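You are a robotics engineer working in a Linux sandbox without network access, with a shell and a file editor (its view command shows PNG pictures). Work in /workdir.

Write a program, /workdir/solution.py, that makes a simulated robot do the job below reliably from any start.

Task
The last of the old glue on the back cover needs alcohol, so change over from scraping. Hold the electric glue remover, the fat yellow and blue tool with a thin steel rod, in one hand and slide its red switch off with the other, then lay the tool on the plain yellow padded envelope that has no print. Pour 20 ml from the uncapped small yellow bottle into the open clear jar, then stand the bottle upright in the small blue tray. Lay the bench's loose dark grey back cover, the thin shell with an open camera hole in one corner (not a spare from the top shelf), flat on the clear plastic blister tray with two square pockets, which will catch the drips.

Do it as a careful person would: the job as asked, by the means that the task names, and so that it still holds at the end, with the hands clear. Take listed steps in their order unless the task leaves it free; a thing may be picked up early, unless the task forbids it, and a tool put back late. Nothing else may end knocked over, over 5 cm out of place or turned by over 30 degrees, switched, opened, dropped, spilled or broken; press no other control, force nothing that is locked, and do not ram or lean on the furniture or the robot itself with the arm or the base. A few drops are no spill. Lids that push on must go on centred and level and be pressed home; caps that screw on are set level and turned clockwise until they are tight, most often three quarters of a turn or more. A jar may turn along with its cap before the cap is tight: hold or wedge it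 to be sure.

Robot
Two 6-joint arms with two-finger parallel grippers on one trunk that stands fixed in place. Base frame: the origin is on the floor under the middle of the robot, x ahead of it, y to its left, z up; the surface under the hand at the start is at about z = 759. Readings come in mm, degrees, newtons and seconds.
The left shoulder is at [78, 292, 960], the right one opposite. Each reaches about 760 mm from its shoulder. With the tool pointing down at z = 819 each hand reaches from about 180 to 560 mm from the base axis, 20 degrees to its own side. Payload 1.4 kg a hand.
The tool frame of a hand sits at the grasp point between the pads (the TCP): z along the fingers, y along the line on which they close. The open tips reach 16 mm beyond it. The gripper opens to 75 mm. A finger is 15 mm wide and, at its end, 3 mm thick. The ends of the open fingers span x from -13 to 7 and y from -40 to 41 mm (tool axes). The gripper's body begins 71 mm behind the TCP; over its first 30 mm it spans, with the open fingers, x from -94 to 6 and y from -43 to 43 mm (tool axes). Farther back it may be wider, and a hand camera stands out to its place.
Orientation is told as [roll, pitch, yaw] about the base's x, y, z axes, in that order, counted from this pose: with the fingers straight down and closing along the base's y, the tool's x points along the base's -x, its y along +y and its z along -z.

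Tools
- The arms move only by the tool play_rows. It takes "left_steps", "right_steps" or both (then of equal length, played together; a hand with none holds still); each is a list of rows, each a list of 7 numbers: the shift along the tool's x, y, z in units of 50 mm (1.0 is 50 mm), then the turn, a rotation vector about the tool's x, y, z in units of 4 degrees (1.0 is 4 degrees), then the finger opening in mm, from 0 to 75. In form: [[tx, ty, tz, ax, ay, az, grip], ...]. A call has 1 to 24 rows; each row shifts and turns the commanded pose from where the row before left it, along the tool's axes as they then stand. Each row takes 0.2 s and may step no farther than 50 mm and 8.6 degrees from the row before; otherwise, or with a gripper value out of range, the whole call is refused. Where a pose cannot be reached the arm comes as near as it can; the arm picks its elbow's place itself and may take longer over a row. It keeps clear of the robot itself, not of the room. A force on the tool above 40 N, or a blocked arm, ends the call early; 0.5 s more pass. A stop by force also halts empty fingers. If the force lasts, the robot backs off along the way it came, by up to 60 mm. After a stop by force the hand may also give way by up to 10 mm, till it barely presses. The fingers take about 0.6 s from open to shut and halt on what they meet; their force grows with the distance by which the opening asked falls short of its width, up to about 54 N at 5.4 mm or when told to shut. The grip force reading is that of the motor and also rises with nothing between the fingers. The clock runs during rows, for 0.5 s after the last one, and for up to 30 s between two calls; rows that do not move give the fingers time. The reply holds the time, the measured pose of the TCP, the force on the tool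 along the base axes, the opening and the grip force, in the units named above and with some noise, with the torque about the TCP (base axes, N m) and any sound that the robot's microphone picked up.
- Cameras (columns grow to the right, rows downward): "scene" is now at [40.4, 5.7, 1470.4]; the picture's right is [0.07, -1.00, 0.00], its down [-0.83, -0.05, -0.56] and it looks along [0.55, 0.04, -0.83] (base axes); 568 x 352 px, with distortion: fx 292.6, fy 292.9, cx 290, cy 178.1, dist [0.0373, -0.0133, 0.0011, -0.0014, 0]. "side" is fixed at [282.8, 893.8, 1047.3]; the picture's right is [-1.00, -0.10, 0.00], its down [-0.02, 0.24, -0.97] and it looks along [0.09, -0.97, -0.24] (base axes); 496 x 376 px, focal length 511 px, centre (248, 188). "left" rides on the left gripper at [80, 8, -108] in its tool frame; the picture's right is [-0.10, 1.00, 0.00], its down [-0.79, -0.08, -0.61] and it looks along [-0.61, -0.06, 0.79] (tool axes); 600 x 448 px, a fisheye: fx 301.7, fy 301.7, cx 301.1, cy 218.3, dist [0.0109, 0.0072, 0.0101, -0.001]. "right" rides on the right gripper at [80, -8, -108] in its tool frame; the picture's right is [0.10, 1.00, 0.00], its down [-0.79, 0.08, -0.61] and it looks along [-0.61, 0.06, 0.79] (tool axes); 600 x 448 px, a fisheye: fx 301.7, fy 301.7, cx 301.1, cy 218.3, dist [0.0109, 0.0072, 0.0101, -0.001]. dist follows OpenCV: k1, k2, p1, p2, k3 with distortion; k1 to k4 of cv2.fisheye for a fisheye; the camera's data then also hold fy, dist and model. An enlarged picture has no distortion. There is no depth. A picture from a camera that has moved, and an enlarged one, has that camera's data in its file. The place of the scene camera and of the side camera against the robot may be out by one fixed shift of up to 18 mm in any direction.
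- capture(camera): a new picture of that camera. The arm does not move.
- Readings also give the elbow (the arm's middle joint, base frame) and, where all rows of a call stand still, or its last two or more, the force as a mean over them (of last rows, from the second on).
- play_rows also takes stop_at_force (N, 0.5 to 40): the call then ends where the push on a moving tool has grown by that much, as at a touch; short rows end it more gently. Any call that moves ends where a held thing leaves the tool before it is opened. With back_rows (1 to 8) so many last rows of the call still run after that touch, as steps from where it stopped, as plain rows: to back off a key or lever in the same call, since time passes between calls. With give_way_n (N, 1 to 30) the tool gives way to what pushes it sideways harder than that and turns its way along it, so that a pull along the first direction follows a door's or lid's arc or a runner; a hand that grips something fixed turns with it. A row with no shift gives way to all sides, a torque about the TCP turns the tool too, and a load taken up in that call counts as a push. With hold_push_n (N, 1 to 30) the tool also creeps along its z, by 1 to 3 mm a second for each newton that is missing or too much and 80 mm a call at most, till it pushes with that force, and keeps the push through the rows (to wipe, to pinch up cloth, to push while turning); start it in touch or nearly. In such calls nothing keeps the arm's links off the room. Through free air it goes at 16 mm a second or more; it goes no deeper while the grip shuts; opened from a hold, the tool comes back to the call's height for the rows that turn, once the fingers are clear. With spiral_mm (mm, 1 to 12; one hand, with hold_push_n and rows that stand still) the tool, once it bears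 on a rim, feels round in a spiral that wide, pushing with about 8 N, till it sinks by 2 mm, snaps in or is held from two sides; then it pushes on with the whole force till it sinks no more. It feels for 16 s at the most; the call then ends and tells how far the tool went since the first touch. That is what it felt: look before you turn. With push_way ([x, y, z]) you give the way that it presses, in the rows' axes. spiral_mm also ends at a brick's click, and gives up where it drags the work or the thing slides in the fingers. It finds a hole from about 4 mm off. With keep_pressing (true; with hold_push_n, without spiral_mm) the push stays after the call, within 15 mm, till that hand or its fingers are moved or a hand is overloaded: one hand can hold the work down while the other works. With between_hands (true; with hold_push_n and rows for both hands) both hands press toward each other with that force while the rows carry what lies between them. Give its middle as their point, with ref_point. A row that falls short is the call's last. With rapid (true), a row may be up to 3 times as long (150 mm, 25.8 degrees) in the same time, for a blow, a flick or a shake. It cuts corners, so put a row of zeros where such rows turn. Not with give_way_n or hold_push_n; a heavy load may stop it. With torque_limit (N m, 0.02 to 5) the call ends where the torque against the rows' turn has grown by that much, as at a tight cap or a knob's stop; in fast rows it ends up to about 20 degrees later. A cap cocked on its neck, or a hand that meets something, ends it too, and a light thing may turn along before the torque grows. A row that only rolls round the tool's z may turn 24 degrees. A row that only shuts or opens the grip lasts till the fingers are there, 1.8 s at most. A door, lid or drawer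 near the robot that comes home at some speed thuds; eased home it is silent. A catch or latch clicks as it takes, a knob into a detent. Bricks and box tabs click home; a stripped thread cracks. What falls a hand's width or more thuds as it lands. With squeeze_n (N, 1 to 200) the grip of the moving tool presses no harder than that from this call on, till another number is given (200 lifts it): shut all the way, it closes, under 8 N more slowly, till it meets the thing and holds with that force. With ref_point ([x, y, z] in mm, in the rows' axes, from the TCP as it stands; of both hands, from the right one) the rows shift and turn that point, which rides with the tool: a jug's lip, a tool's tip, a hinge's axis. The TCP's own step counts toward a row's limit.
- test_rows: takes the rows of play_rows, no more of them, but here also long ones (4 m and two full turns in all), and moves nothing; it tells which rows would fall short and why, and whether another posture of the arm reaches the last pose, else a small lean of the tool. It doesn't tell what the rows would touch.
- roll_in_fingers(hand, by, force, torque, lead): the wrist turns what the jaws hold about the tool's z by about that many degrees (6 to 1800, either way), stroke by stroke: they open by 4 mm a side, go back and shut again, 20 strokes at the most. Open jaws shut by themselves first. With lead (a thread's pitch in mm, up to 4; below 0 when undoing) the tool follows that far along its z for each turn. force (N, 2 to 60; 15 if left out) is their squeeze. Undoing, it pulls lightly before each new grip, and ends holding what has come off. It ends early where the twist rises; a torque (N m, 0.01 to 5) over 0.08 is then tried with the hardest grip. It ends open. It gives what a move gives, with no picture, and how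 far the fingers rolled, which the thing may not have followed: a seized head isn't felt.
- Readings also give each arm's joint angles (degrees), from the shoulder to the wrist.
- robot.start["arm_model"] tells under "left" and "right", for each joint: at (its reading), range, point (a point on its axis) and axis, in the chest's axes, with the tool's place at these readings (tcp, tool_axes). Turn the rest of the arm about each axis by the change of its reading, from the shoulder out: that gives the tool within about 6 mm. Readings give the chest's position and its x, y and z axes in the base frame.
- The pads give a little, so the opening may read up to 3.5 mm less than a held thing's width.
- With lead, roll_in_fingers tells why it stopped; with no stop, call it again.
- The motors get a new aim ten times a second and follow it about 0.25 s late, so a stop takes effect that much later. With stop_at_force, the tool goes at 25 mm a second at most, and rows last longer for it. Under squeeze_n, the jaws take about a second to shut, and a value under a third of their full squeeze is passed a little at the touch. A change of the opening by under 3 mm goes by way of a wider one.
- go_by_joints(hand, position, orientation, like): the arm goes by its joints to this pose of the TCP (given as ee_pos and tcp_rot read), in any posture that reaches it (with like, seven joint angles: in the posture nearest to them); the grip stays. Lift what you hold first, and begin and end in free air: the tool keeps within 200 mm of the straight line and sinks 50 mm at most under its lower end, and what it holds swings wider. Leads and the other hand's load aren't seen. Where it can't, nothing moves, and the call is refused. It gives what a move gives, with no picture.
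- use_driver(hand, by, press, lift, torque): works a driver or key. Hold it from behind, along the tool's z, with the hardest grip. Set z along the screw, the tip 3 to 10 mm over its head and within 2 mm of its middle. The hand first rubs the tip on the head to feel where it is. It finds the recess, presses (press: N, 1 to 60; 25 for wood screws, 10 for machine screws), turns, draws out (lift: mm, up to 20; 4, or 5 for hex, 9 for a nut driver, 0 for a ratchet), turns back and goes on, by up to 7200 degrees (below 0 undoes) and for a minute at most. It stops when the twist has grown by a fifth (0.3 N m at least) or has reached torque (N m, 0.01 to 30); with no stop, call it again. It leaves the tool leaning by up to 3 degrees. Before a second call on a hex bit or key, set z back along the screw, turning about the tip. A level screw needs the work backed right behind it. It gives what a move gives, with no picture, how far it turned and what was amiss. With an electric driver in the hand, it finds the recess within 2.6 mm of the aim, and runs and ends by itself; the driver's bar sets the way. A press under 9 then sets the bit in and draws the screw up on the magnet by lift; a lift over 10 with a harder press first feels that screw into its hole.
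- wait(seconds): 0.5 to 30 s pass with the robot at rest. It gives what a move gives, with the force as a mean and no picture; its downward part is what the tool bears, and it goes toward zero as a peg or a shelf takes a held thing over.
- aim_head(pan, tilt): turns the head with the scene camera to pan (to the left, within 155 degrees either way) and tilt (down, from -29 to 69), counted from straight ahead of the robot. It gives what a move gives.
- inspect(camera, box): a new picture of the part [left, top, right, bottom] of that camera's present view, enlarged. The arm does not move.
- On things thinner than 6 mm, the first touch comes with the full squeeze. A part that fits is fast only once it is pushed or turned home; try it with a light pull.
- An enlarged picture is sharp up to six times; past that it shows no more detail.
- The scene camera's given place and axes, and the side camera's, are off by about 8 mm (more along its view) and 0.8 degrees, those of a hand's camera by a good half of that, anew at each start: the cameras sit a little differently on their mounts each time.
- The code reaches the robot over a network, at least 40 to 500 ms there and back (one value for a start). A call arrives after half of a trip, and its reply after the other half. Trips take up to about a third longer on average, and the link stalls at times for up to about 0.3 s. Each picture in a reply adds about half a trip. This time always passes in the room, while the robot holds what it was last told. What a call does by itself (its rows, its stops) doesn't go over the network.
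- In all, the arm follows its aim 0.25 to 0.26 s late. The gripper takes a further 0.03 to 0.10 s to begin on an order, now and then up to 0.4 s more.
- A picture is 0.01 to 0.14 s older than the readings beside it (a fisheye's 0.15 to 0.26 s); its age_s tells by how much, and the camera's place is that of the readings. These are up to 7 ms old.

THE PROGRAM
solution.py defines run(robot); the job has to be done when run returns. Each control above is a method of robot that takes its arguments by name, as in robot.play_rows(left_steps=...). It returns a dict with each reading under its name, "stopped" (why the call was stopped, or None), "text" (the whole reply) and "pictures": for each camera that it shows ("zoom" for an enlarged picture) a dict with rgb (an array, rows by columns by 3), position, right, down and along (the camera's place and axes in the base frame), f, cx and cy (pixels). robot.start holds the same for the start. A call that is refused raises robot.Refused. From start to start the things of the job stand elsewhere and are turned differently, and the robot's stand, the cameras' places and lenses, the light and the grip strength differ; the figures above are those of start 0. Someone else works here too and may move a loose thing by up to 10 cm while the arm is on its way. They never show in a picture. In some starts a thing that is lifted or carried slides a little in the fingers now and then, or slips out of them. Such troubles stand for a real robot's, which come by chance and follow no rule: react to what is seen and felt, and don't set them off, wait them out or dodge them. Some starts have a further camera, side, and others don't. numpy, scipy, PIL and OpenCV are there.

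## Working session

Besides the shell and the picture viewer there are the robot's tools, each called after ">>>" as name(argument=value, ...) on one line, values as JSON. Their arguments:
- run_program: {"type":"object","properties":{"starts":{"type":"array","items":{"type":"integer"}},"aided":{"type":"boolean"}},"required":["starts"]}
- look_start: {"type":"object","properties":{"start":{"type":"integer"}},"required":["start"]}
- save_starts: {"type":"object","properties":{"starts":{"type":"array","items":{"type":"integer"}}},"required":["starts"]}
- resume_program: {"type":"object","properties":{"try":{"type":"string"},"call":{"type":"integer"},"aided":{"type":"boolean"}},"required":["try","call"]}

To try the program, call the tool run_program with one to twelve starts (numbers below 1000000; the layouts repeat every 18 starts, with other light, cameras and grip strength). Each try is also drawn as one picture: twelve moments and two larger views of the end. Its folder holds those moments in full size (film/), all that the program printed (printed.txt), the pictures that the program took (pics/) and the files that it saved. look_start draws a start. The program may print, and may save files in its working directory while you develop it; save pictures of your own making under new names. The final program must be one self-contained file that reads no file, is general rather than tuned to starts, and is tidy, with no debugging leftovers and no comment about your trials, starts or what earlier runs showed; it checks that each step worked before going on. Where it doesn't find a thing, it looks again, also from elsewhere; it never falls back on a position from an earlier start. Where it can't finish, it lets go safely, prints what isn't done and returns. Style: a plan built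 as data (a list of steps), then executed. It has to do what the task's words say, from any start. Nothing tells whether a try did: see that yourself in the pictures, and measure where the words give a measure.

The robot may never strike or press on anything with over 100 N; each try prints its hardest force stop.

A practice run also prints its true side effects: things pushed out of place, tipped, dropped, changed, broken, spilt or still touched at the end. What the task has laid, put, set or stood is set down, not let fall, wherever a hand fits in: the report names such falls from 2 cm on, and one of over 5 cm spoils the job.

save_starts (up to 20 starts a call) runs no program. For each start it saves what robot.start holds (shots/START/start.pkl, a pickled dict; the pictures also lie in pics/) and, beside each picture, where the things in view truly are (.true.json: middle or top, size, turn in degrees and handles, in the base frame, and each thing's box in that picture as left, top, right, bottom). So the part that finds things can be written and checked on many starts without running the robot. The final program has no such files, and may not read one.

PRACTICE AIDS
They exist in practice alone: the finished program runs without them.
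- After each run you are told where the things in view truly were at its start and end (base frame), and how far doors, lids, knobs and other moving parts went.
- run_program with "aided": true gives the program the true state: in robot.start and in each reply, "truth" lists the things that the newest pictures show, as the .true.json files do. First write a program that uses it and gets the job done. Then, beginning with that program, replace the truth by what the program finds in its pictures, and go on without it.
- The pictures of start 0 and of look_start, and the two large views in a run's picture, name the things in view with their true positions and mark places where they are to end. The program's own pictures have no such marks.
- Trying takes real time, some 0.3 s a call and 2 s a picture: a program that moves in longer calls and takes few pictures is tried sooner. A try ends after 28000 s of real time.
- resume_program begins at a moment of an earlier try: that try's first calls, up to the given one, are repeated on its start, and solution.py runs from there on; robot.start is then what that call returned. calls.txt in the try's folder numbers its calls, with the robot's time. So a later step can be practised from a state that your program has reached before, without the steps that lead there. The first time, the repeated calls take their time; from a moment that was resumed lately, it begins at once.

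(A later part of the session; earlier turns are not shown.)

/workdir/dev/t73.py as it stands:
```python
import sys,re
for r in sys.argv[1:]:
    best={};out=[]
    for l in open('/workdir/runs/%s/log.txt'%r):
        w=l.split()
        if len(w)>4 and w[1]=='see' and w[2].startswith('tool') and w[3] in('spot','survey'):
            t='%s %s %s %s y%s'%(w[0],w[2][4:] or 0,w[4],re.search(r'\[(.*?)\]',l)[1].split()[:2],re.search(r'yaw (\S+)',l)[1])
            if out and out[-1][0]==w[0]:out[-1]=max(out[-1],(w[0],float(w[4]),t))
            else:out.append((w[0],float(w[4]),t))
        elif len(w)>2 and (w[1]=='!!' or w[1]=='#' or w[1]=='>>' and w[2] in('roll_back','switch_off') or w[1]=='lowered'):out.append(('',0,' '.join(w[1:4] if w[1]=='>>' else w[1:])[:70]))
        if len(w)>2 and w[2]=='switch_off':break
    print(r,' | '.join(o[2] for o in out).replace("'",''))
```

```bash
cd /workdir/dev; python t73.py 031_start97 031_start95 031_start92 031_start99 | sed 's/Trouble(the tool//g; s/roll_back \[left,/RB/g'; grep "mv l roll_back" ../runs/031_start97/log.txt | sed -n '1,9p' | cut -c1-120
```

```text
031_start97 13 0 0.83 [626.1, 220.5] y-37.6 | 15 0 0.99 [640.7, 227.6] y-40.8 | 19 0 0.98 [634.9, 227.7] y-40.7 | 22 0 0.98 [634.1, 227.5] y-40.3 | !! check_hold  is not in the hand) | !! take  is not in the hand) | 34 0 0.99 [610.2, 228.7] y-40.2 | 38 0 0.98 [615.5, 226.5] y-40.3 | 41 0 0.96 [614.4, 227.] y-40.2 | # play_rows stopped in row 4 (left hand): the held thing left the tool | !! check_hold  is not in the hand) | !! take  is not in the hand) | 52 150 1.00 [572.4, 210.4] y-52.9 | >> RB | 57 150 0.98 [577.2, 204.1] y-52.3 | 61 150 0.99 [576.7, 204.2] y-52.2 | lowered -1.5 | 83 180 1.00 [568.4, 212.4] y-65.2 | >> RB | 88 180 0.99 [576., 198.3] y-65.5 | 91 180 0.95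 [577.8, 197.7] y-65.5 | lowered 6.9 | 113 180 1.00 [579., 203.4] y-65.6 | >> RB | 117 180 0.99 [577.5, 199.8] y-65.3 | 122 180 0.97 [576.2, 201.2] y-65.8 | lowered -4.5 | 150 180 0.95 [573., 190.4] y-48.8 | >> RB | 154 180 0.99 [573.7, 186.2] y-48.9 | 158 180 0.98 [573.4, 189.8] y-48.9 | lowered -3.5 | 183 180 0.97 [577.5, 179.7] y-36.2 | >> RB | 187 180 0.99 [579.9, 175.2] y-35.9 | 193 180 0.94 [578.6, 178.6] y-36.1 | lowered -1.7 | 217 180 0.98 [581.9, 174.1] y-30.1 | >> RB | 221 180 0.94 [584.9, 172.4] y-30.2 | 223 180 0.87 [585., 172.9] y-29.9 | lowered -4.6 | !! approach  does not lie ready to be taken) | !! take  does not lie ready to be taken)
031_start95 13 0 0.81 [529.4, 179.6] y-37.2 | 15 0 0.99 [538.5, 178.2] y-37.7 | 19 0 0.99 [532.1, 178.3] y-37.6 | 22 0 0.98 [531.6, 176.8] y-37.5 | !! check_hold  is not in the hand) | !! take  is not in the hand) | 34 90 1.00 [520.2, 172.4] y-36.8 | >> RB | 37 90 0.99 [519., 173.6] y-36.1 | 40 90 0.96 [516.6, 172.7] y-36.2 | lowered -2.4 | 61 0 0.97 [532.8, 192.] y-24.9 | 65 0 0.98 [532.5, 190.4] y-33.7 | 69 0 0.93 [534.3, 194.4] y-33.4 | >> switch_off []
031_start92 13 0 0.83 [583.1, 170.2] y-38.0 | 15 0 0.98 [583.9, 176.8] y-40.2 | 18 0 0.99 [582.6, 178.9] y-40.8 | 21 0 0.97 [583.4, 182.1] y-40.4 | !! check_hold  is not in the hand) | !! take  is not in the hand) | 39 0 0.99 [589.8, 174.] y-37.4 | 42 0 0.98 [585.8, 174.2] y-37.5 | 45 0 0.96 [587.3, 173.4] y-37.3 | >> switch_off []
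031_start99 13 0 0.87 [676.6, 77.6] y-37.8 | 15 0 0.98 [677.6, 79.4] y-41.8 | 21 0 0.98 [684.1, 84.] y-41.4 | 24 0 0.84 [683.2, 85.3] y-41.2 | !! check_hold  is not in the hand) | !! take  is not in the hand) | 41 0 0.98 [687.7, 92.1] y-47.5 | 45 0 0.97 [689.4, 89.8] y-47.3 | 48 0 0.86 [688.5, 91.5] y-47.0 | >> switch_off []
104    mv l roll_back 3 at [570.3 220.7 812. ] lag [-0.6 -0.2  4.5] [-0.2 -0.8  0.1] F [-9.4, 0.7, -0.9] w 0.1 42.4 t 26
105    mv l roll_back 3 at [575.2 222.4 811.3] lag [-0.2 -0.6  4.5] [-0.1 -0.9  0.1] F [-6.3, -0.2, -0.6] w 0.1 41.8 t 2
106    mv l roll_back 3 at [580.8 224.7 811. ] lag [ 0.8 -0.3  4.9] [-0.  -0.9  0.2] F [-8.2, 1.0, -0.3] w 0.1 42.4 t 26
107    mv l roll_back 3 at [585.5 226.8 810.7] lag [ 1.  -0.3  5.3] [-0.  -0.9  0.2] F [-8.3, 0.6, -0.2] w 0.1 42.9 t 26
108    mv l roll_back 3 at [590.1 228.7 810.3] lag [ 1.  -0.5  5.6] [ 0.1 -0.9  0.2] F [-1.3, -0.8, -0.2] w 0.1 42.4 t 2
109    mv l roll_back 3 at [594.6 231.4 809.4] lag [1.  0.2 5.4] [ 0.2 -0.9  0.2] F [-13.7, 0.7, -1.3] w 0.1 41.7 t 270.
110    mv l roll_back 3 at [599.  233.6 808.7] lag [0.8 0.3 5.4] [ 0.2 -0.9  0.2] F [-15.0, 0.8, 0.7] w 0.1 42.7 t 271.4
111    mv l roll_back 6 at [599.  233.6 864.3] lag [0.8 0.3 6. ] [ 0.2 -1.1  0.3] F [-11.6, 0.9, -2.4] w 0.1 42.0 t 273.
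141    mv l roll_back 3 at [569.3 229.6 805.5] lag [ 3.6  0.7 20. ] [-0.6 -1.3  0.5] F [-7.1, 0.5, 5.5] w 0.2 0.1 t 336.
```

```bash
cd /workdir/dev && ls -la && wc -l a_geom.py b_arm.py c_vision.py d_shapes.py e_job.py f_plan.py && cat mk.sh && cat x_roll2.py
```

```text
total 692
drwxr-xr-x 3 agent agent  4096 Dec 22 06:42 .
drwxr-xr-x 7 agent agent  4096 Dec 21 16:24 ..
-rw-r--r-- 1 agent agent  1976 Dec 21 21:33 a_geom.py
-rw-r--r-- 1 agent agent  9993 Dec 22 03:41 b_arm.py
-rw-r--r-- 1 agent agent  9425 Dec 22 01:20 b_arm_v17.py
-rw-r--r-- 1 agent agent  9525 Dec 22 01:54 b_arm_v18.py
-rw-r--r-- 1 agent agent  9751 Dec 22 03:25 b_arm_v19.py
-rw-r--r-- 1 agent agent 16160 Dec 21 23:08 c_vision.py
-rw-r--r-- 1 agent agent  4204 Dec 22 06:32 d_shapes.py
-rw-r--r-- 1 agent agent  4215 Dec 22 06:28 d_shapes_v19.py
-rw-r--r-- 1 agent agent  4826 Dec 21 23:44 dbg.py
-rw-r--r-- 1 agent agent  5316 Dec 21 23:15 dbg_roll.py
-rw-r--r-- 1 agent agent   896 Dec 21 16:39 ds.py
-rw-r--r-- 1 agent agent 37121 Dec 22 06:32 e_job.py
-rw-r--r-- 1 agent agent 34421 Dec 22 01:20 e_job_v17.py
-rw-r--r-- 1 agent agent 35070 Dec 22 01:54 e_job_v18.py
-rw-r--r-- 1 agent agent 36214 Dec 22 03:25 e_job_v19.py
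-rw-r--r-- 1 agent agent 36797 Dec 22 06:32 e_job_v20.py
-rw-r--r-- 1 agent agent   158 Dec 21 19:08 ed.py
-rw-r--r-- 1 agent agent  2275 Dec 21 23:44 f_plan.py
-rw-r--r-- 1 agent agent   486 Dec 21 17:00 f_test.py
-rw-r--r-- 1 agent agent  1340 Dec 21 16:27 fitbox.py
-rw-r--r-- 1 agent agent  3758 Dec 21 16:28 lib0.py
-rw-r--r-- 1 agent agent   790 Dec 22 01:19 m_reach.py
-rw-r--r-- 1 agent agent  2345 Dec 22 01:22 m_strip.py
-rw-r--r-- 1 agent agent   253 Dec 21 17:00 mk.sh
-rw-r--r-- 1 agent agent   633 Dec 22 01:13 mkslip.py
-rw-r--r-- 1 agent agent   732 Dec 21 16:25 mont.py
drwxr-xr-x 2 agent agent  4096 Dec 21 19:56 old
-rw-r--r-- 1 agent agent  1175 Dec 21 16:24 p1.py
-rw-r--r-- 1 agent agent   844 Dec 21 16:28 p2.py
-rw-r--r-- 1 agent agent  3476 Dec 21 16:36 p3.py
-rw-r--r-- 1 agent agent   806 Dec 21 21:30 pl.py
-rw-r--r-- 1 agent agent  4710 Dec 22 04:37 sim.py
-rw-r--r-- 1 agent agent   260 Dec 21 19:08 simall.sh
-rw-r--r-- 1 agent agent  1284 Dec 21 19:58 sm.py
-rw-r--r-- 1 agent agent   267 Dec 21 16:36 t.py
-rw-r--r-- 1 agent agent  1481 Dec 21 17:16 t10.py
-rw-r--r-- 1 agent agent  1416 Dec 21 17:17 t11.py
-rw-r--r-- 1 agent agent   897 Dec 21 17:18 t12.py
-rw-r--r-- 1 agent agent   641 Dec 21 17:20 t13.py
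-rw-r--r-- 1 agent agent  1451 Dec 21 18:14 t14.py
-rw-r--r-- 1 agent agent  1350 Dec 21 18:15 t15.py
-rw-r--r-- 1 agent agent   609 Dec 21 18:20 t16.py
-rw-r--r-- 1 agent agent   312 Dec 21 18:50 t17.py
-rw-r--r-- 1 agent agent   513 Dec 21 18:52 t18.py
-rw-r--r-- 1 agent agent   521 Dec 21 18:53 t19.py
-rw-r--r-- 1 agent agent  3138 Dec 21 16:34 t2.py
-rw-r--r-- 1 agent agent  1108 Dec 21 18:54 t20.py
-rw-r--r-- 1 agent agent   597 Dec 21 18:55 t21.py
-rw-r--r-- 1 agent agent   955 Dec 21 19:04 t22.py
-rw-r--r-- 1 agent agent   699 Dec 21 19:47 t23.py
-rw-r--r-- 1 agent agent   486 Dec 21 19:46 t24.py
-rw-r--r-- 1 agent agent   777 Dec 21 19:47 t25.py
-rw-r--r-- 1 agent agent   264 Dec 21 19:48 t26.py
-rw-r--r-- 1 agent agent   691 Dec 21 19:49 t27.py
-rw-r--r-- 1 agent agent   799 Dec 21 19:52 t28.py
-rw-r--r-- 1 agent agent   958 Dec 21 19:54 t29.py
-rw-r--r-- 1 agent agent  1141 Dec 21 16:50 t3.py
-rw-r--r-- 1 agent agent   565 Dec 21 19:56 t30.py
-rw-r--r-- 1 agent agent   568 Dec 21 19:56 t31.py
-rw-r--r-- 1 agent agent   514 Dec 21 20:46 t32.py
-rw-r--r-- 1 agent agent   932 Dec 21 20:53 t33.py
-rw-r--r-- 1 agent agent   402 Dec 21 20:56 t34.py
-rw-r--r-- 1 agent agent   460 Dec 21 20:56 t35.py
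-rw-r--r-- 1 agent agent   441 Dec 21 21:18 t36.py
-rw-r--r-- 1 agent agent   261 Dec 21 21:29 t37.py
-rw-r--r-- 1 agent agent  1032 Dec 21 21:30 t38.py
-rw-r--r-- 1 agent agent  1577 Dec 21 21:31 t39.py
-rw-r--r-- 1 agent agent   383 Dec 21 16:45 t4.py
-rw-r--r-- 1 agent agent   631 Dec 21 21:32 t40.py
-rw-r--r-- 1 agent agent   383 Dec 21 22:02 t41.py
-rw-r--r-- 1 agent agent   615 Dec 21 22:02 t42.py
-rw-r--r-- 1 agent agent   565 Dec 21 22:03 t43.py
-rw-r--r-- 1 agent agent   657 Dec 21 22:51 t44.py
-rw-r--r-- 1 agent agent   449 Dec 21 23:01 t45.py
-rw-r--r-- 1 agent agent  1461 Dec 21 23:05 t46.py
-rw-r--r-- 1 agent agent   899 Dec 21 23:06 t47.py
-rw-r--r-- 1 agent agent  1138 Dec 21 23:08 t48.py
-rw-r--r-- 1 agent agent   550 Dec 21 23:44 t49.py
-rw-r--r-- 1 agent agent  1083 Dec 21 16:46 t5.py
-rw-r--r-- 1 agent agent  1431 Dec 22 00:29 t50.py
-rw-r--r-- 1 agent agent  1497 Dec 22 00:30 t51.py
-rw-r--r-- 1 agent agent  1433 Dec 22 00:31 t52.py
-rw-r--r-- 1 agent agent   854 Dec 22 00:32 t53.py
-rw-r--r-- 1 agent agent   678 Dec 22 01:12 t54.py
-rw-r--r-- 1 agent agent   601 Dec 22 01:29 t55.py
-rw-r--r-- 1 agent agent   517 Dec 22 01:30 t56.py
-rw-r--r-- 1 agent agent   851 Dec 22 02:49 t57.py
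-rw-r--r-- 1 agent agent   445 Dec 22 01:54 t58.py
-rw-r--r-- 1 agent agent   885 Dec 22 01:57 t59.py
-rw-r--r-- 1 agent agent   903 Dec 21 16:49 t6.py
-rw-r--r-- 1 agent agent   980 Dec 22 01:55 t60.py
-rw-r--r-- 1 agent agent   969 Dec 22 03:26 t61.py
-rw-r--r-- 1 agent agent   458 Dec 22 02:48 t62.py
-rw-r--r-- 1 agent agent  1776 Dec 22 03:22 t63.py
-rw-r--r-- 1 agent agent  1514 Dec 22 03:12 t64.py
-rw-r--r-- 1 agent agent  1825 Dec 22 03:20 t65.py
-rw-r--r-- 1 agent agent  1178 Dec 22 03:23 t66.py
-rw-r--r-- 1 agent agent  1225 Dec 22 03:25 t67.py
-rw-r--r-- 1 agent agent   327 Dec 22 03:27 t68.py
-rw-r--r-- 1 agent agent   731 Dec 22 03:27 t69.py
-rw-r--r-- 1 agent agent   975 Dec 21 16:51 t7.py
-rw-r--r-- 1 agent agent   765 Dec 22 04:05 t70.py
-rw-r--r-- 1 agent agent   621 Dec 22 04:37 t71.py
-rw-r--r-- 1 agent agent   713 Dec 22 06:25 t72.py
-rw-r--r-- 1 agent agent   776 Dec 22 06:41 t73.py
-rw-r--r-- 1 agent agent  1742 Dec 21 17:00 t8.py
-rw-r--r-- 1 agent agent   670 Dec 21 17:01 t9.py
-rw-r--r-- 1 agent agent   301 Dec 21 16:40 v.py
-rw-r--r-- 1 agent agent  3632 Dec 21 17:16 vt.py
-rw-r--r-- 1 agent agent  4056 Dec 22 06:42 x_main.py
-rw-r--r-- 1 agent agent  1728 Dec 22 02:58 x_probe.py
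-rw-r--r-- 1 agent agent   348 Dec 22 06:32 x_res.py
-rw-r--r-- 1 agent agent   560 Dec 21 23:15 x_roll.py
-rw-r--r-- 1 agent agent  1781 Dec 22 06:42 x_roll2.py
   74 a_geom.py
  179 b_arm.py
  292 c_vision.py
   67 d_shapes.py
  657 e_job.py
   54 f_plan.py
 1323 total
cd /workdir/dev; cat a_geom.py b_arm.py c_vision.py d_shapes.py e_job.py ${1:-f_plan.py} ${2-dbg.py} > ../solution.py; python -m pyflakes ../solution.py 2>/dev/null | grep -v redefinition; python -c "import ast;ast.parse(open('../solution.py').read())"

# test only: lay the glue remover on its side once and roll it on, as a slip might leave it
class X:
    def roll_away(self, arm, grip):
        """Roll the glue remover, which does not lie with its switch up, a good part of the way under a fingertip."""
        def tip(y, z):
            return self.things["tool"] @ put(grip, (-20, way * y, self.shapes["tool"].height + z)) @ shift(z=-16)
        way = -np.sign(next(roll for roll, shape in TOOL_SHAPES.items() if shape is self.shapes["tool"]))
        for up in (50, 25):
            arm.settle(tip(0, up), 2.5, 25)
            self.spot(arm, "tool", 20, 10)
        arm.grip(0)
        arm.settle(tip(-2, 14))
        arm.lower(tip(-2, 0), 5)
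        for _ in range(10):
            arm.move(tip(5, -0.7) @ inv(tip(0, 0)) @ arm.aim, 2.5)
            if way * place(inv(self.things["tool"]) @ arm.pose)[1] > 30:
                break
        arm.move(shift(z=55) @ arm.aim, 10)
        self.things["tool"] = self.things["tool"] @ shift(y=20 * way)
        self.upset.add("tool")


_ch=Job.check_hold;_rb=Job.roll_back;_S={}
def _c(j):
    if j.held=='tool' and not _S:
        a=j.hand;k=int(abs(j.link.robot.start['left_joint angles'][0]*10+j.link.robot.start['right_joint angles'][1]*10))%6
        ang,_S['n']=((42,0),(-42,0),(50,1),(-50,1),(50,2),(-50,2))[k];print('rolled',ang,_S)
        a.move(shift(z=25)@a.aim);T=a.aim@j.seat@shift(z=12.5);a.move(T@turn(x=ang)@inv(T)@a.aim,10);a.grip(75);a.move(shift(z=30)@T@inv(T@turn(x=ang))@a.aim,10)
    _ch(j)
def roll_back(j,*a):
    _S['n']-=1
    (X.roll_away if _S['n']>=0 else _rb)(j,*a)
Job.check_hold=_c;Job.roll_back=roll_back;Job.switch_off=lambda j:None;Job.switch_off.__name__='switch_off'
PLAN=[PLAN[0],PLAN[1]._replace(action=Job.switch_off)]+PLAN[-1:];ATTEMPTS=3
```

```bash
cd /workdir/dev && sed -n 1,420p e_job.py
```

```text
# ---------------------------------------------------------------- how each thing is handled

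ROUND = [turn(z=yaw) for yaw in range(0, 360, 10)]
OBSTACLES = ("jar", "bottle", "tray", "cap", "tool")
GENTLE, FIRM = 15, 200      # squeeze in N; a round thing that slips from a firm grip is shot away
Grip = namedtuple("Grip", "pose width opening squeeze near flaw")
GRIPS = {   # the TCP's pose in the thing's frame, width held, opening before, squeeze, height of the last look, demerit
    "tool": [Grip(shift(-28, 0, 20) @ downward(0, lean), 35, 52, GENTLE, 28, rank / 40)
             for rank, lean in enumerate((35, 30, 25, 40, 20, 45))],
    "bottle": [Grip(shift(z=53) @ downward(0, -33), 35, 75, GENTLE, 35, 0)],
    "cover": [Grip(shift(x, 51) @ downward(yaw, lean) @ shift(z=-16), width, width + 20, FIRM, 22,
                   flaw + abs(lean) / 150)      # across the strip on either side of the camera hole
              for x, width, flaw in ((17, 38, 0), (-33.5, 6, 0.5)) for lean in (0, 12, -12, 24, -24)
              for yaw in (90, -90)],
}
Support = namedtuple("Support", "rests leeway")
SUPPORTS = {    # the poses in which a thing may lie on it, best first; how far off the middle (x, y) it may end
    "envelope": Support([turn(z=way + skew) @ shift(-12, 0, 3) for skew in (0, 15, -15) for way in (90, -90)],
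                        (25, 50)),
    "tray": Support([shift(z=2) @ pose for pose in ROUND], (21, 9)),
    "blister": Support([turn(z=way + skew) @ shift(z=4) for skew in (0, 10, -10) for way in (0, 180)], (16, 20)),
}
SWITCH_FRONT, SWITCH_BACK, SWITCH_TRAVEL = 4.0, -4.0, 6.0       # along the glue remover, while it is on
LAMP = (-36.5, 0, 25)
POURS = [(way, spin) for spin in (40, -40, 25, -25, 0) for way in range(0, 360, 15)]
POUR_TILTS = (0, 45, 70, 95)
MOUTH = np.array([0.0, 0.0, 95.0])      # of the bottle
SWELL = 0.6                             # ml by which the stirred surface reads too high while the stream runs
GUSH = 2.0                              # ml that come at once when the stream starts afresh


def pouring(way, spin, tilt):
    """The bottle's pose in the jar's frame, tilted with its lip so far short of the middle as the stream carries."""
    lip = SHAPES["jar"].height + np.interp(tilt, (0, 30, 45, 60, 85), (125, 100, 72, 46, 24))
    return turn(z=way) @ shift(-13, 0, lip) @ turn(y=tilt) @ shift(-9) @ shift(*-MOUTH) @ turn(z=180 + spin)


def halfway(vantage, goal):
    """A pose on the way down from the vantage to the goal."""
    return shift(*0.55 * (place(vantage) - place(goal))[:2], 68) @ goal


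def gaps_between(first, second):
    """For each pose of the first set of spheres, the least gap to any pose of the second."""
    (centres, radii), (others, sizes) = first, second
    gaps = cdist(centres.reshape(-1, 3), others.reshape(-1, 3)) - np.tile(sizes, len(others))
    return (gaps.min(1).reshape(len(centres), -1) - radii).min(1)


# ---------------------------------------------------------------- moving and looking

class Bench:
    """Knows where the things are, finds them, and moves the hands among them."""

    def __init__(self, robot):
        self.link = Link(robot)
        self.arms = [Arm(self.link, name) for name in ("left", "right")]
        self.cameras = {arm: Camera(self.link, arm.name, robot.start["pictures"][arm.name], arm) for arm in self.arms}
        self.scene = None
        self.things, self.shapes = {}, dict(SHAPES)     # by name: its pose, and what it looks like at present
        self.missing, self.upset = set(), set()         # names of what was searched for in vain, or may have rolled
        self.held = self.hand = None                    # what is held, and by which arm
        self.grip = self.seat = None                    # how it is held, and its pose in the tool frame

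    def other(self, arm):
        return self.arms[arm is self.arms[0]]

    def bulk(self, arm, opened=False):
        """The hand and what it holds, as rows of x, y, z, radius in the tool frame; opened, as when it lets go."""
        if arm is not self.hand:
            return hand_spheres(arm.opening, arm.side)
        points = carry(self.seat, SHAPES[self.held].bulk)
        hand = hand_spheres(self.grip.opening if opened else self.grip.width, arm.side)
        return np.vstack([hand, np.c_[points, np.zeros(len(points))]])

    def gaps(self, name, spheres):
        """For each pose of the spheres, the least gap to the thing."""
        (centres, radii), foot = spheres, place(self.things[name])
        out = norm(centres[..., :2] - foot[:2], axis=-1) - self.shapes[name].radius
        up = centres[..., 2] - foot[2] - self.shapes[name].height
        return (np.where((out > 0) & (up > 0), np.hypot(out, up), np.maximum(out, up)) - radii).min(1)

    def room(self, arm, spheres, spare=None):
        """For each pose of the arm's spheres, the least gap to the things; one to the robot itself counts double."""
        names = set(OBSTACLES) & set(self.things) - {spare, self.held}
        return np.min([2 * arm.body_gaps(spheres)] + [self.gaps(name, spheres) for name in names], 0)

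    def ease(self, arm, ways, spare=None, opened=False):
        """For each way (a row of poses): 1 if it is well within reach and clear of things, below 0 if it is not."""
        poses = np.reshape(ways, (-1, 4, 4))
        room = self.room(arm, arm.spheres(poses, self.bulk(arm, opened)), spare)
        return np.minimum(arm.slack(poses) / 12, room / 30).reshape(len(ways), -1).min(1).clip(max=1)

    def access(self, arm, goals, name):
        """The ease of coming down on each of the goals at the thing."""
        return self.ease(arm, [[goal, shift(z=50) @ goal] for goal in goals], name, opened=True)

    def among_best(self, arm, goal, goals, name):
        ease = self.access(arm, [goal, *goals], name)
        return ease[0] > min(ease.max() - 0.2, 0.7)

    def choose(self, arm, goals, name):
        """The index of the best goal at the thing; of many, one that leaves the wrist near its middle."""
        cost = abs(arm.joints(np.array(goals))[:, 3:]).max(1) if len(goals) > 12 else 20 * np.arange(len(goals))
        return (self.access(arm, goals, name) - cost / 1000).argmax()

    def check_way(self, arm, goal, name):
        if self.access(arm, [goal], name)[0] < -0.2:
            raise Trouble(f"there is no clear way to the {name} within reach")

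    def clearance(self, arm, poses):
        """For each pose of the hand, the room that it has from the things, the bench, the body and the other arm."""
        other, spheres = self.other(arm), arm.spheres(np.array(poses), self.bulk(arm))
        beside = gaps_between(spheres, other.spheres(other.pose[None], self.bulk(other)))
        above = (spheres[0][..., 2] - spheres[1]).min(1) - TABLE
        return np.min([self.room(arm, spheres), above, 1.5 * (beside - 18)], 0)

    def route(self, arm, goal):
        """Up (and out or aside, if the robot's body or the other arm is near), across, and down to the goal."""
        own, step, routes = self.bulk(arm), 25 if arm is self.hand else 40, []
        heights = (130, 170, 210, 90, 0) if norm(place(goal) - place(arm.aim)) > 90 else (0, 130)
        for (out, aside), height in product(((0, 0), (70, 0), (0, 70), (40, 130)), heights):
            rises = [TABLE + height - (carry(pose, own[:, :3])[:, 2] - own[:, 3]).min() for pose in (arm.aim, goal)]
            tops = [shift(out, aside * arm.side, max(rise, 0)) @ pose for rise, pose in zip(rises, (arm.aim, goal))]
            stops = [arm.aim] + [top for top, end in zip(tops, (arm.aim, goal)) if not np.allclose(top, end)] + [goal]
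            route = [pose for start, end in zip(stops, stops[1:]) for pose in arm.arc(start, end, step)]
            routes.append((min(self.clearance(arm, route).min(), 30) - (out + aside) / 20, route))
            if routes[-1][0] >= 30:
                break
        return max(routes, key=lambda item: item[0])[1]

    def travel(self, arm, goal):
        """Go to the goal; where the arm is stopped, back off to where there is more room and try once more."""
        for _ in range(2):
            if arm.follow(self.route(arm, goal)):
                return
            retreats = [shift(*way) @ arm.aim for way in product((0, -40, 40), (0, -40, 40), (10, 40))]
            arm.move(retreats[np.minimum(self.clearance(arm, retreats), 6 * arm.slack(retreats)).argmax()])
        raise Trouble(f"the {arm.name} arm was stopped on its way")

    def park(self, *arms):
        for arm in arms:
            goal = shift(260, 470 * arm.side, 985) @ downward(10 * arm.side)
            if norm(place(goal) - place(arm.aim)) > 20:
                self.travel(arm, goal)

    def blockers(self, arm, load=True):
        """What hides a part of the hand camera's picture, as groups of points in the tool frame."""
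        fingers = hand_spheres(arm.width, arm.side)[:4 * len(FINGER), :3]
        groups = [fingers[fingers[:, 1] * s > 0] for s in (-1, 1)]
        groups.append(np.array([(x, y, -70) for x in (6, -94) for y in (-43, 43)], float))
        return groups + ([carry(self.seat, SHAPES[self.held].points)] if load and arm is self.hand else [])

    def view(self, arm, points, margin, load=True):
        view = self.cameras[arm].view(points, margin)
        for group in self.blockers(arm, load):
            view.hide(carry(arm.pose, group))
        return view

    def outline(self, name):
        return carry(self.things[name], self.shapes[name].points)

    def prepare(self):
        """Move the hands out of the picture, find where their cameras sit by the fingers, and find the things."""
        self.park(*self.arms)
        for arm, camera in self.cameras.items():
            shape, view = fingertips(arm.width), camera.view(carry(arm.pose, area(130, 130, 0)))
            seen = max((shape.fit(view, arm.pose @ shift(*offset), (6, 6, 6, 0.4, 0.4, 0.4))
                        for offset in product((-8, 0, 8), repeat=3)), key=lambda pose: shape.rank(view, pose))
            if shape.merit(view, seen) > 0.75:
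                camera.seat = inv(seen) @ camera.pose
        self.link.call("aim_head", pan=0, tilt=58)
        self.scene = Camera(self.link, "scene", self.link.call("capture", camera="scene")["pictures"]["scene"])
        self.scene.view(area(200, 700, TABLE, 380))
        self.survey(list(SHAPES), least=0.5)

    def match(self, name, view, *search, floor):
        """The thing's best pose in the view, its merit and its shape; an upset glue remover may lie any way up."""
        shapes = TOOL_SHAPES.values() if name == "tool" and name in self.upset else [self.shapes[name]]
        return max(((*shape.find(view, *search, floor=floor), shape) for shape in shapes), key=lambda item: item[1])

    def survey(self, names, least):
        """Look for the things on the whole bench with the scene camera."""
        view = stitched([self.scene.view(area(330, 390, TABLE, x, y)) for x in (310, 620) for y in (-340, 20, 380)])
        for name in SHAPES:
            if name in names:
                middle = shift(450, 30, TABLE)
                pose, merit, shape = self.match(name, view, middle, (320, 500), 180, (0,), floor=(TABLE, 120))
                if merit > least:
                    self.things[name], self.shapes[name] = view.at_height(pose, TABLE), shape
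            if name in ("envelope", "tool") and name in self.things and name != self.held:
                view.hide(self.outline(name))

    def sweep(self, name):
        """Look for the thing on the whole bench with the cameras of the free hands."""
        for arm in (arm for arm in self.arms if arm is not self.hand):
            self.park(self.other(arm))
            for x, y in ((330, 330), (480, 330), (480, 80), (330, 80)):
                self.travel(arm, shift(x, y * arm.side, 990) @ downward(0, -15))
                self.things[name] = shift(x, y * arm.side, TABLE)
                if self.spot(arm, name, 170, least=0.75):
                    return self.park(arm)
                del self.things[name]
        self.missing.add(name)

    def need(self, *names):
        """Search for those of the things whose place is not known."""
        for name in names:
            if name not in self.things and name not in self.missing:
                self.park(*self.arms)
                self.survey([name], least=0.62)
                if name not in self.things:
                    self.sweep(name)
            if name not in self.things:
                raise Trouble(f"the {name} is not to be seen")

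    def spot(self, arm, name, reach, swing=180, least=0.65, behind=None):
        """Look for the thing from where the hand is, and note where it stands.

        A thing that is partly behind another one does not show its height and tilt well, so these are kept.
        """
        view = self.view(arm, self.outline(name), reach)
        if behind not in (None, self.held):
            view.hide(self.outline(behind))
        floor = (self.things[name][2, 3], 30) if behind else (TABLE, 60)
        pose, merit, shape = self.match(name, view, self.things[name], reach, swing, floor=floor)
        if merit < least or pose[2, 2] < 0.95 or abs(pose[2, 3] - TABLE) > 45:
            return False
        if behind and merit < 0.9:
            pose = view.at_height(pose, floor[0])
        elif merit > 0.75 and not behind:
            pose = arm.level_by(pose)
        self.things[name], self.shapes[name] = upright(pose), shape
        if merit > 0.85:
            self.upset.discard(name)
        return True

    def vantages(self, arm, name, goal):
        """Poses above the goal from which the hand's camera sees the whole thing at a slant, best first."""
        back, aside, camera = unit(goal[:3, 0] * [1, 1, 0]), goal[:3, 1], self.cameras[arm]
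        poses = np.array([shift(*x * back + y * aside + [0, 0, up]) @ goal @ turn(y=nod)
                          for up in (90, 130) for nod in (0, -20, 20) for x in (0, 50, -50, 100)
                          for y in (0, 60, -60, 110, -110, 160, -160)])
        seen = camera.share_seen(poses, self.outline(name), self.blockers(arm)).clip(max=0.92)
        slant = norm(unit(place(poses @ camera.seat) - place(self.things[name]))[:, :2], axis=1).clip(max=0.35)
        lowest = arm.spheres(poses, self.bulk(arm))[0][..., 2].min(1)
        far = norm(place(poses) - place(goal), axis=1) + 200 * norm(poses[:, :3, 2] - goal[:3, 2], axis=1)
        ways_down = [[halfway(pose, goal)] for pose in poses]
        ease = np.minimum(self.ease(arm, poses[:, None]), self.ease(arm, ways_down, name)).clip(max=0.7)
        score = 3 * seen + 1.5 * slant + 2 * ease + ramp(lowest - TABLE, 0, 110) - far / 600
        return poses[np.argsort(-score)]

    def look(self, arm, name, goal):
        """Find the thing with the hand's camera: nearby, farther around, then from elsewhere.

        Where the hand will come near the jar, the jar's place is measured too.
        """
        vantages = self.vantages(arm, name, goal)
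        elsewhere = vantages[norm(place(vantages) - place(vantages[0]), axis=1) > 70]
        for vantage in (vantages[0], elsewhere[0]):
            self.travel(arm, vantage)
            if self.spot(arm, name, 45) or self.spot(arm, name, 130):
                hand = arm.spheres(goal[None], self.bulk(arm))
                if name != "jar" and "jar" in self.things and self.gaps("jar", hand)[0] < 90:
                    self.spot(arm, "jar", 60, least=0.7, behind=name)
                return
        del self.things[name]
        self.upset.add(name)
        raise Trouble(f"the {name} is not where it was seen")

    def check_hold(self):
        """Measure how the held thing sits in the fingers; raises where it has left them."""
        arm, name, shape = self.hand, self.held, SHAPES[self.held]
        guess = arm.pose @ self.seat
        if not 0.4 * self.grip.width < arm.width < self.grip.width + 12 or arm.squeeze < GENTLE / 3:
            self.things[name] = put(upright(guess), [*place(guess)[:2], TABLE])
            self.held = self.hand = None
            self.upset.add(name)
            arm.grip(75)
            raise Trouble(f"the {name} is not in the hand")
        if name == "bottle":    # seen from its mouth, before the fingers; only the outline's size tells how far it is
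            view, depths = self.cameras[arm].view(carry(guess, shape.points), 15), (-10, 0, 10)
        else:
            view, depths = self.view(arm, carry(guess, shape.points), 15, load=False), (0,)
        ray = unit(place(guess) - place(view.pose))
        fits = [shape.fit(view, shift(*ray * depth) @ guess, (4, 4, 4, 5, 5, 5)) for depth in depths]
        if max(shape.rank(view, pose) for pose in fits) < 1.1:
            fits.append(shape.find(view, guess, 25, 20)[0])
        pose = max(fits, key=lambda pose: shape.rank(view, pose))
        if shape.merit(view, pose) > 0.6:
            self.seat = inv(arm.pose) @ pose


class Gauge:
    """Reads the level in the jar from the side, through the camera of a hand at rest."""
    shape, arc = jar_shape(front_arc(28.05, 3)), dotted(front_arc(JAR_RADIUS, 0))

    def __init__(self, camera, jar):
        eye = place(inv(jar) @ camera.pose)
        self.camera, self.jar = camera, jar @ turn(z=np.degrees(np.arctan2(eye[1], eye[0])))
        self.level = FIRST_LEVEL
        self.jar, self.sharpness = self.search(self.view())

    def view(self):
        return self.camera.view(carry(self.jar, self.shape.points), 10)

    def search(self, view):
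        """The jar's best pose and its sharpness; the double wall allows near misses, so there are many starts."""
        ray = place(self.jar) - place(view.pose)
        fits = [self.shape.fit(view, shift(*ray * depth) @ self.jar @ shift(0, y, z), (30, 30, 20, 3, 3, 0.1), 1.5)
                for depth in (-0.04, 0, 0.04) for y in (-1, 1) for z in (-2, 0, 2)]
        return max(((pose, self.shape.sharpness(view, pose)) for pose in fits), key=lambda item: item[1])

    def track(self, view):
        """Follow the jar as the hand creeps. The pouring hand may hide its rim, so only a far better fit ousts it."""
        jar = self.shape.fit(view, self.jar, (1, 1, 1, 0.2, 0.2, 0.1), 1.0)
        sharpness = self.shape.sharpness(view, jar)
        if sharpness < max(0.85 * self.sharpness, 0.34):
            fresh, self.sharpness = self.search(view)
            if self.sharpness > 1.2 * sharpness:
                return fresh
        return jar

    def read(self):
        """The volume in ml up to the clearest level line on the jar's near wall."""
        for _ in range(3):
            view = self.view()
            jar, heights = self.track(view), np.arange(self.level - 2.5, 54, 0.1)
            dots = np.vstack([self.arc + [0, 0, z, 0, 0, 0] for z in heights])
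            strength = view.profiles(np.c_[carry(jar, dots[:, :3]), dots[:, 3:] @ jar[:3, :3].T], np.zeros(1))[0]
            strength = strength.reshape(len(heights), -1).mean(1)
            if strength.max() > 0.3 and self.shape.sharpness(view, jar) > 0.25:
                top = (strength - 0.85 * strength.max()).clip(min=0) * (abs(heights - heights[strength.argmax()]) < 0.7)
                self.jar, self.level = jar, top @ heights / top.sum()
                return np.pi * JAR_RADIUS ** 2 * self.level / 1000
        raise Trouble("the level in the jar cannot be read")


# ---------------------------------------------------------------- the steps

class Job(Bench):
    def __init__(self, robot):
        super().__init__(robot)
        self.tried = Counter()          # how often each grip of each thing, and each way to pour, was tried
        self.first_volumes = []         # read in the jar before any pouring

    def stances(self, name):
        """The poses that the thing may be taken to have: a round one has many."""
        return self.things[name] @ np.array(ROUND[:1] if SHAPES[name].turns else ROUND)

    def like(self, name, expected):
        """The thing's pose; if it is round, turned as expected."""
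        return self.things[name] if SHAPES[name].turns else put(expected, place(self.things[name]))

    def grip_merits(self, name, target):
        """For each arm and grip: how well the thing can be taken and used with it, even if it nods in the fingers."""
        uses = [[[shift(z=up) @ pose for up in (0, 50)] for pose in poses]
                for poses in (self.stances(name), [self.things[target] @ rest for rest in SUPPORTS[target].rests])]
        if name == "bottle":
            uses.append([[self.things["jar"] @ pouring(*pour, tilt) for tilt in POUR_TILTS] for pour in POURS])
        merits = {}
        for (index, grip), arm in product(enumerate(GRIPS[name]), self.arms):
            ease = [np.mean([self.ease(arm, np.array(ways) @ grip.pose @ turn(y=nod), name) for nod in (-7, 0, 7)], 0)
                    .max() for ways in uses]
            merits[arm, index] = min(ease) + sum(ease) / 4 - grip.flaw - 0.3 * self.tried[name, arm, index]
        return merits

    def approach(self, name, target):
        """Choose arm and grip, and look at the thing from above. Returns them with the thing's pose."""
        for _ in range(6):
            merits = self.grip_merits(name, target)
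            arm, index = max(merits, key=merits.get)
            self.park(self.other(arm))
            arm.opening, grip = GRIPS[name][index].opening, GRIPS[name][index].pose
            expected = self.stances(name)[self.choose(arm, self.stances(name) @ grip, name)]
            self.look(arm, name, expected @ grip)
            found, merits = inv(expected) @ self.like(name, expected), self.grip_merits(name, target)
            if self.shapes[name] is not SHAPES[name]:
                self.roll_back(arm, grip)
            elif (norm(place(found)) < 45 and abs(heading(found)) < 20
                  and merits[arm, index] > max(merits.values()) - 0.4
                  and self.among_best(arm, expected @ found @ grip, self.stances(name) @ grip, name)):
                self.tried[name, arm, index] += 1
                self.check_way(arm, expected @ found @ grip, name)
                return arm, GRIPS[name][index], expected
        raise Trouble(f"the {name} does not lie ready to be taken")

    def take(self, name, target):
        """Pick the thing up so that it can later be set down on the target."""
        self.need(name, target, *["jar"] * (name == "bottle"))
        arm, grip, stance = self.approach(name, target)
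        for up, reach in ((70, 25), (grip.near, 12)):
            for _ in range(3):
                stance = self.like(name, stance)
                arm.settle(shift(z=up) @ stance @ grip.pose, 2.5, 25)
                if not (self.spot(arm, name, reach, 10) or up > grip.near and self.spot(arm, name, 110, 20)):
                    raise Trouble(f"the {name} is no longer where it was seen")
                if norm(place(self.things[name]) - place(stance)) < 20:
                    break
        stance = self.like(name, stance)
        arm.settle(shift(z=grip.near - 6) @ stance @ grip.pose)
        if not (arm.lower(stance @ grip.pose) < 14 if name == "cover" else arm.settle(stance @ grip.pose, 1.5, 8)):
            arm.move(shift(z=70) @ arm.aim)
            raise Trouble(f"the fingers did not get round the {name}")
        self.held, self.hand, self.grip, self.seat = name, arm, grip, inv(arm.pose) @ stance
        arm.grip(0, squeeze_n=grip.squeeze)
        for up, step in ((25, 6), (50, 15)):
            arm.move(shift(z=up) @ arm.aim, step)
            self.check_hold()

    def roll_back(self, arm, grip):
        """Roll the glue remover, which does not lie with its switch up, a good part of the way under a fingertip."""
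        def tip(y, z):
            return self.things["tool"] @ put(grip, (-20, way * y, self.shapes["tool"].height + z)) @ shift(z=-16)
        way = np.sign(next(roll for roll, shape in TOOL_SHAPES.items() if shape is self.shapes["tool"]))
        for up in (50, 25):
            arm.settle(tip(0, up), 2.5, 25)
            self.spot(arm, "tool", 20, 10)
```

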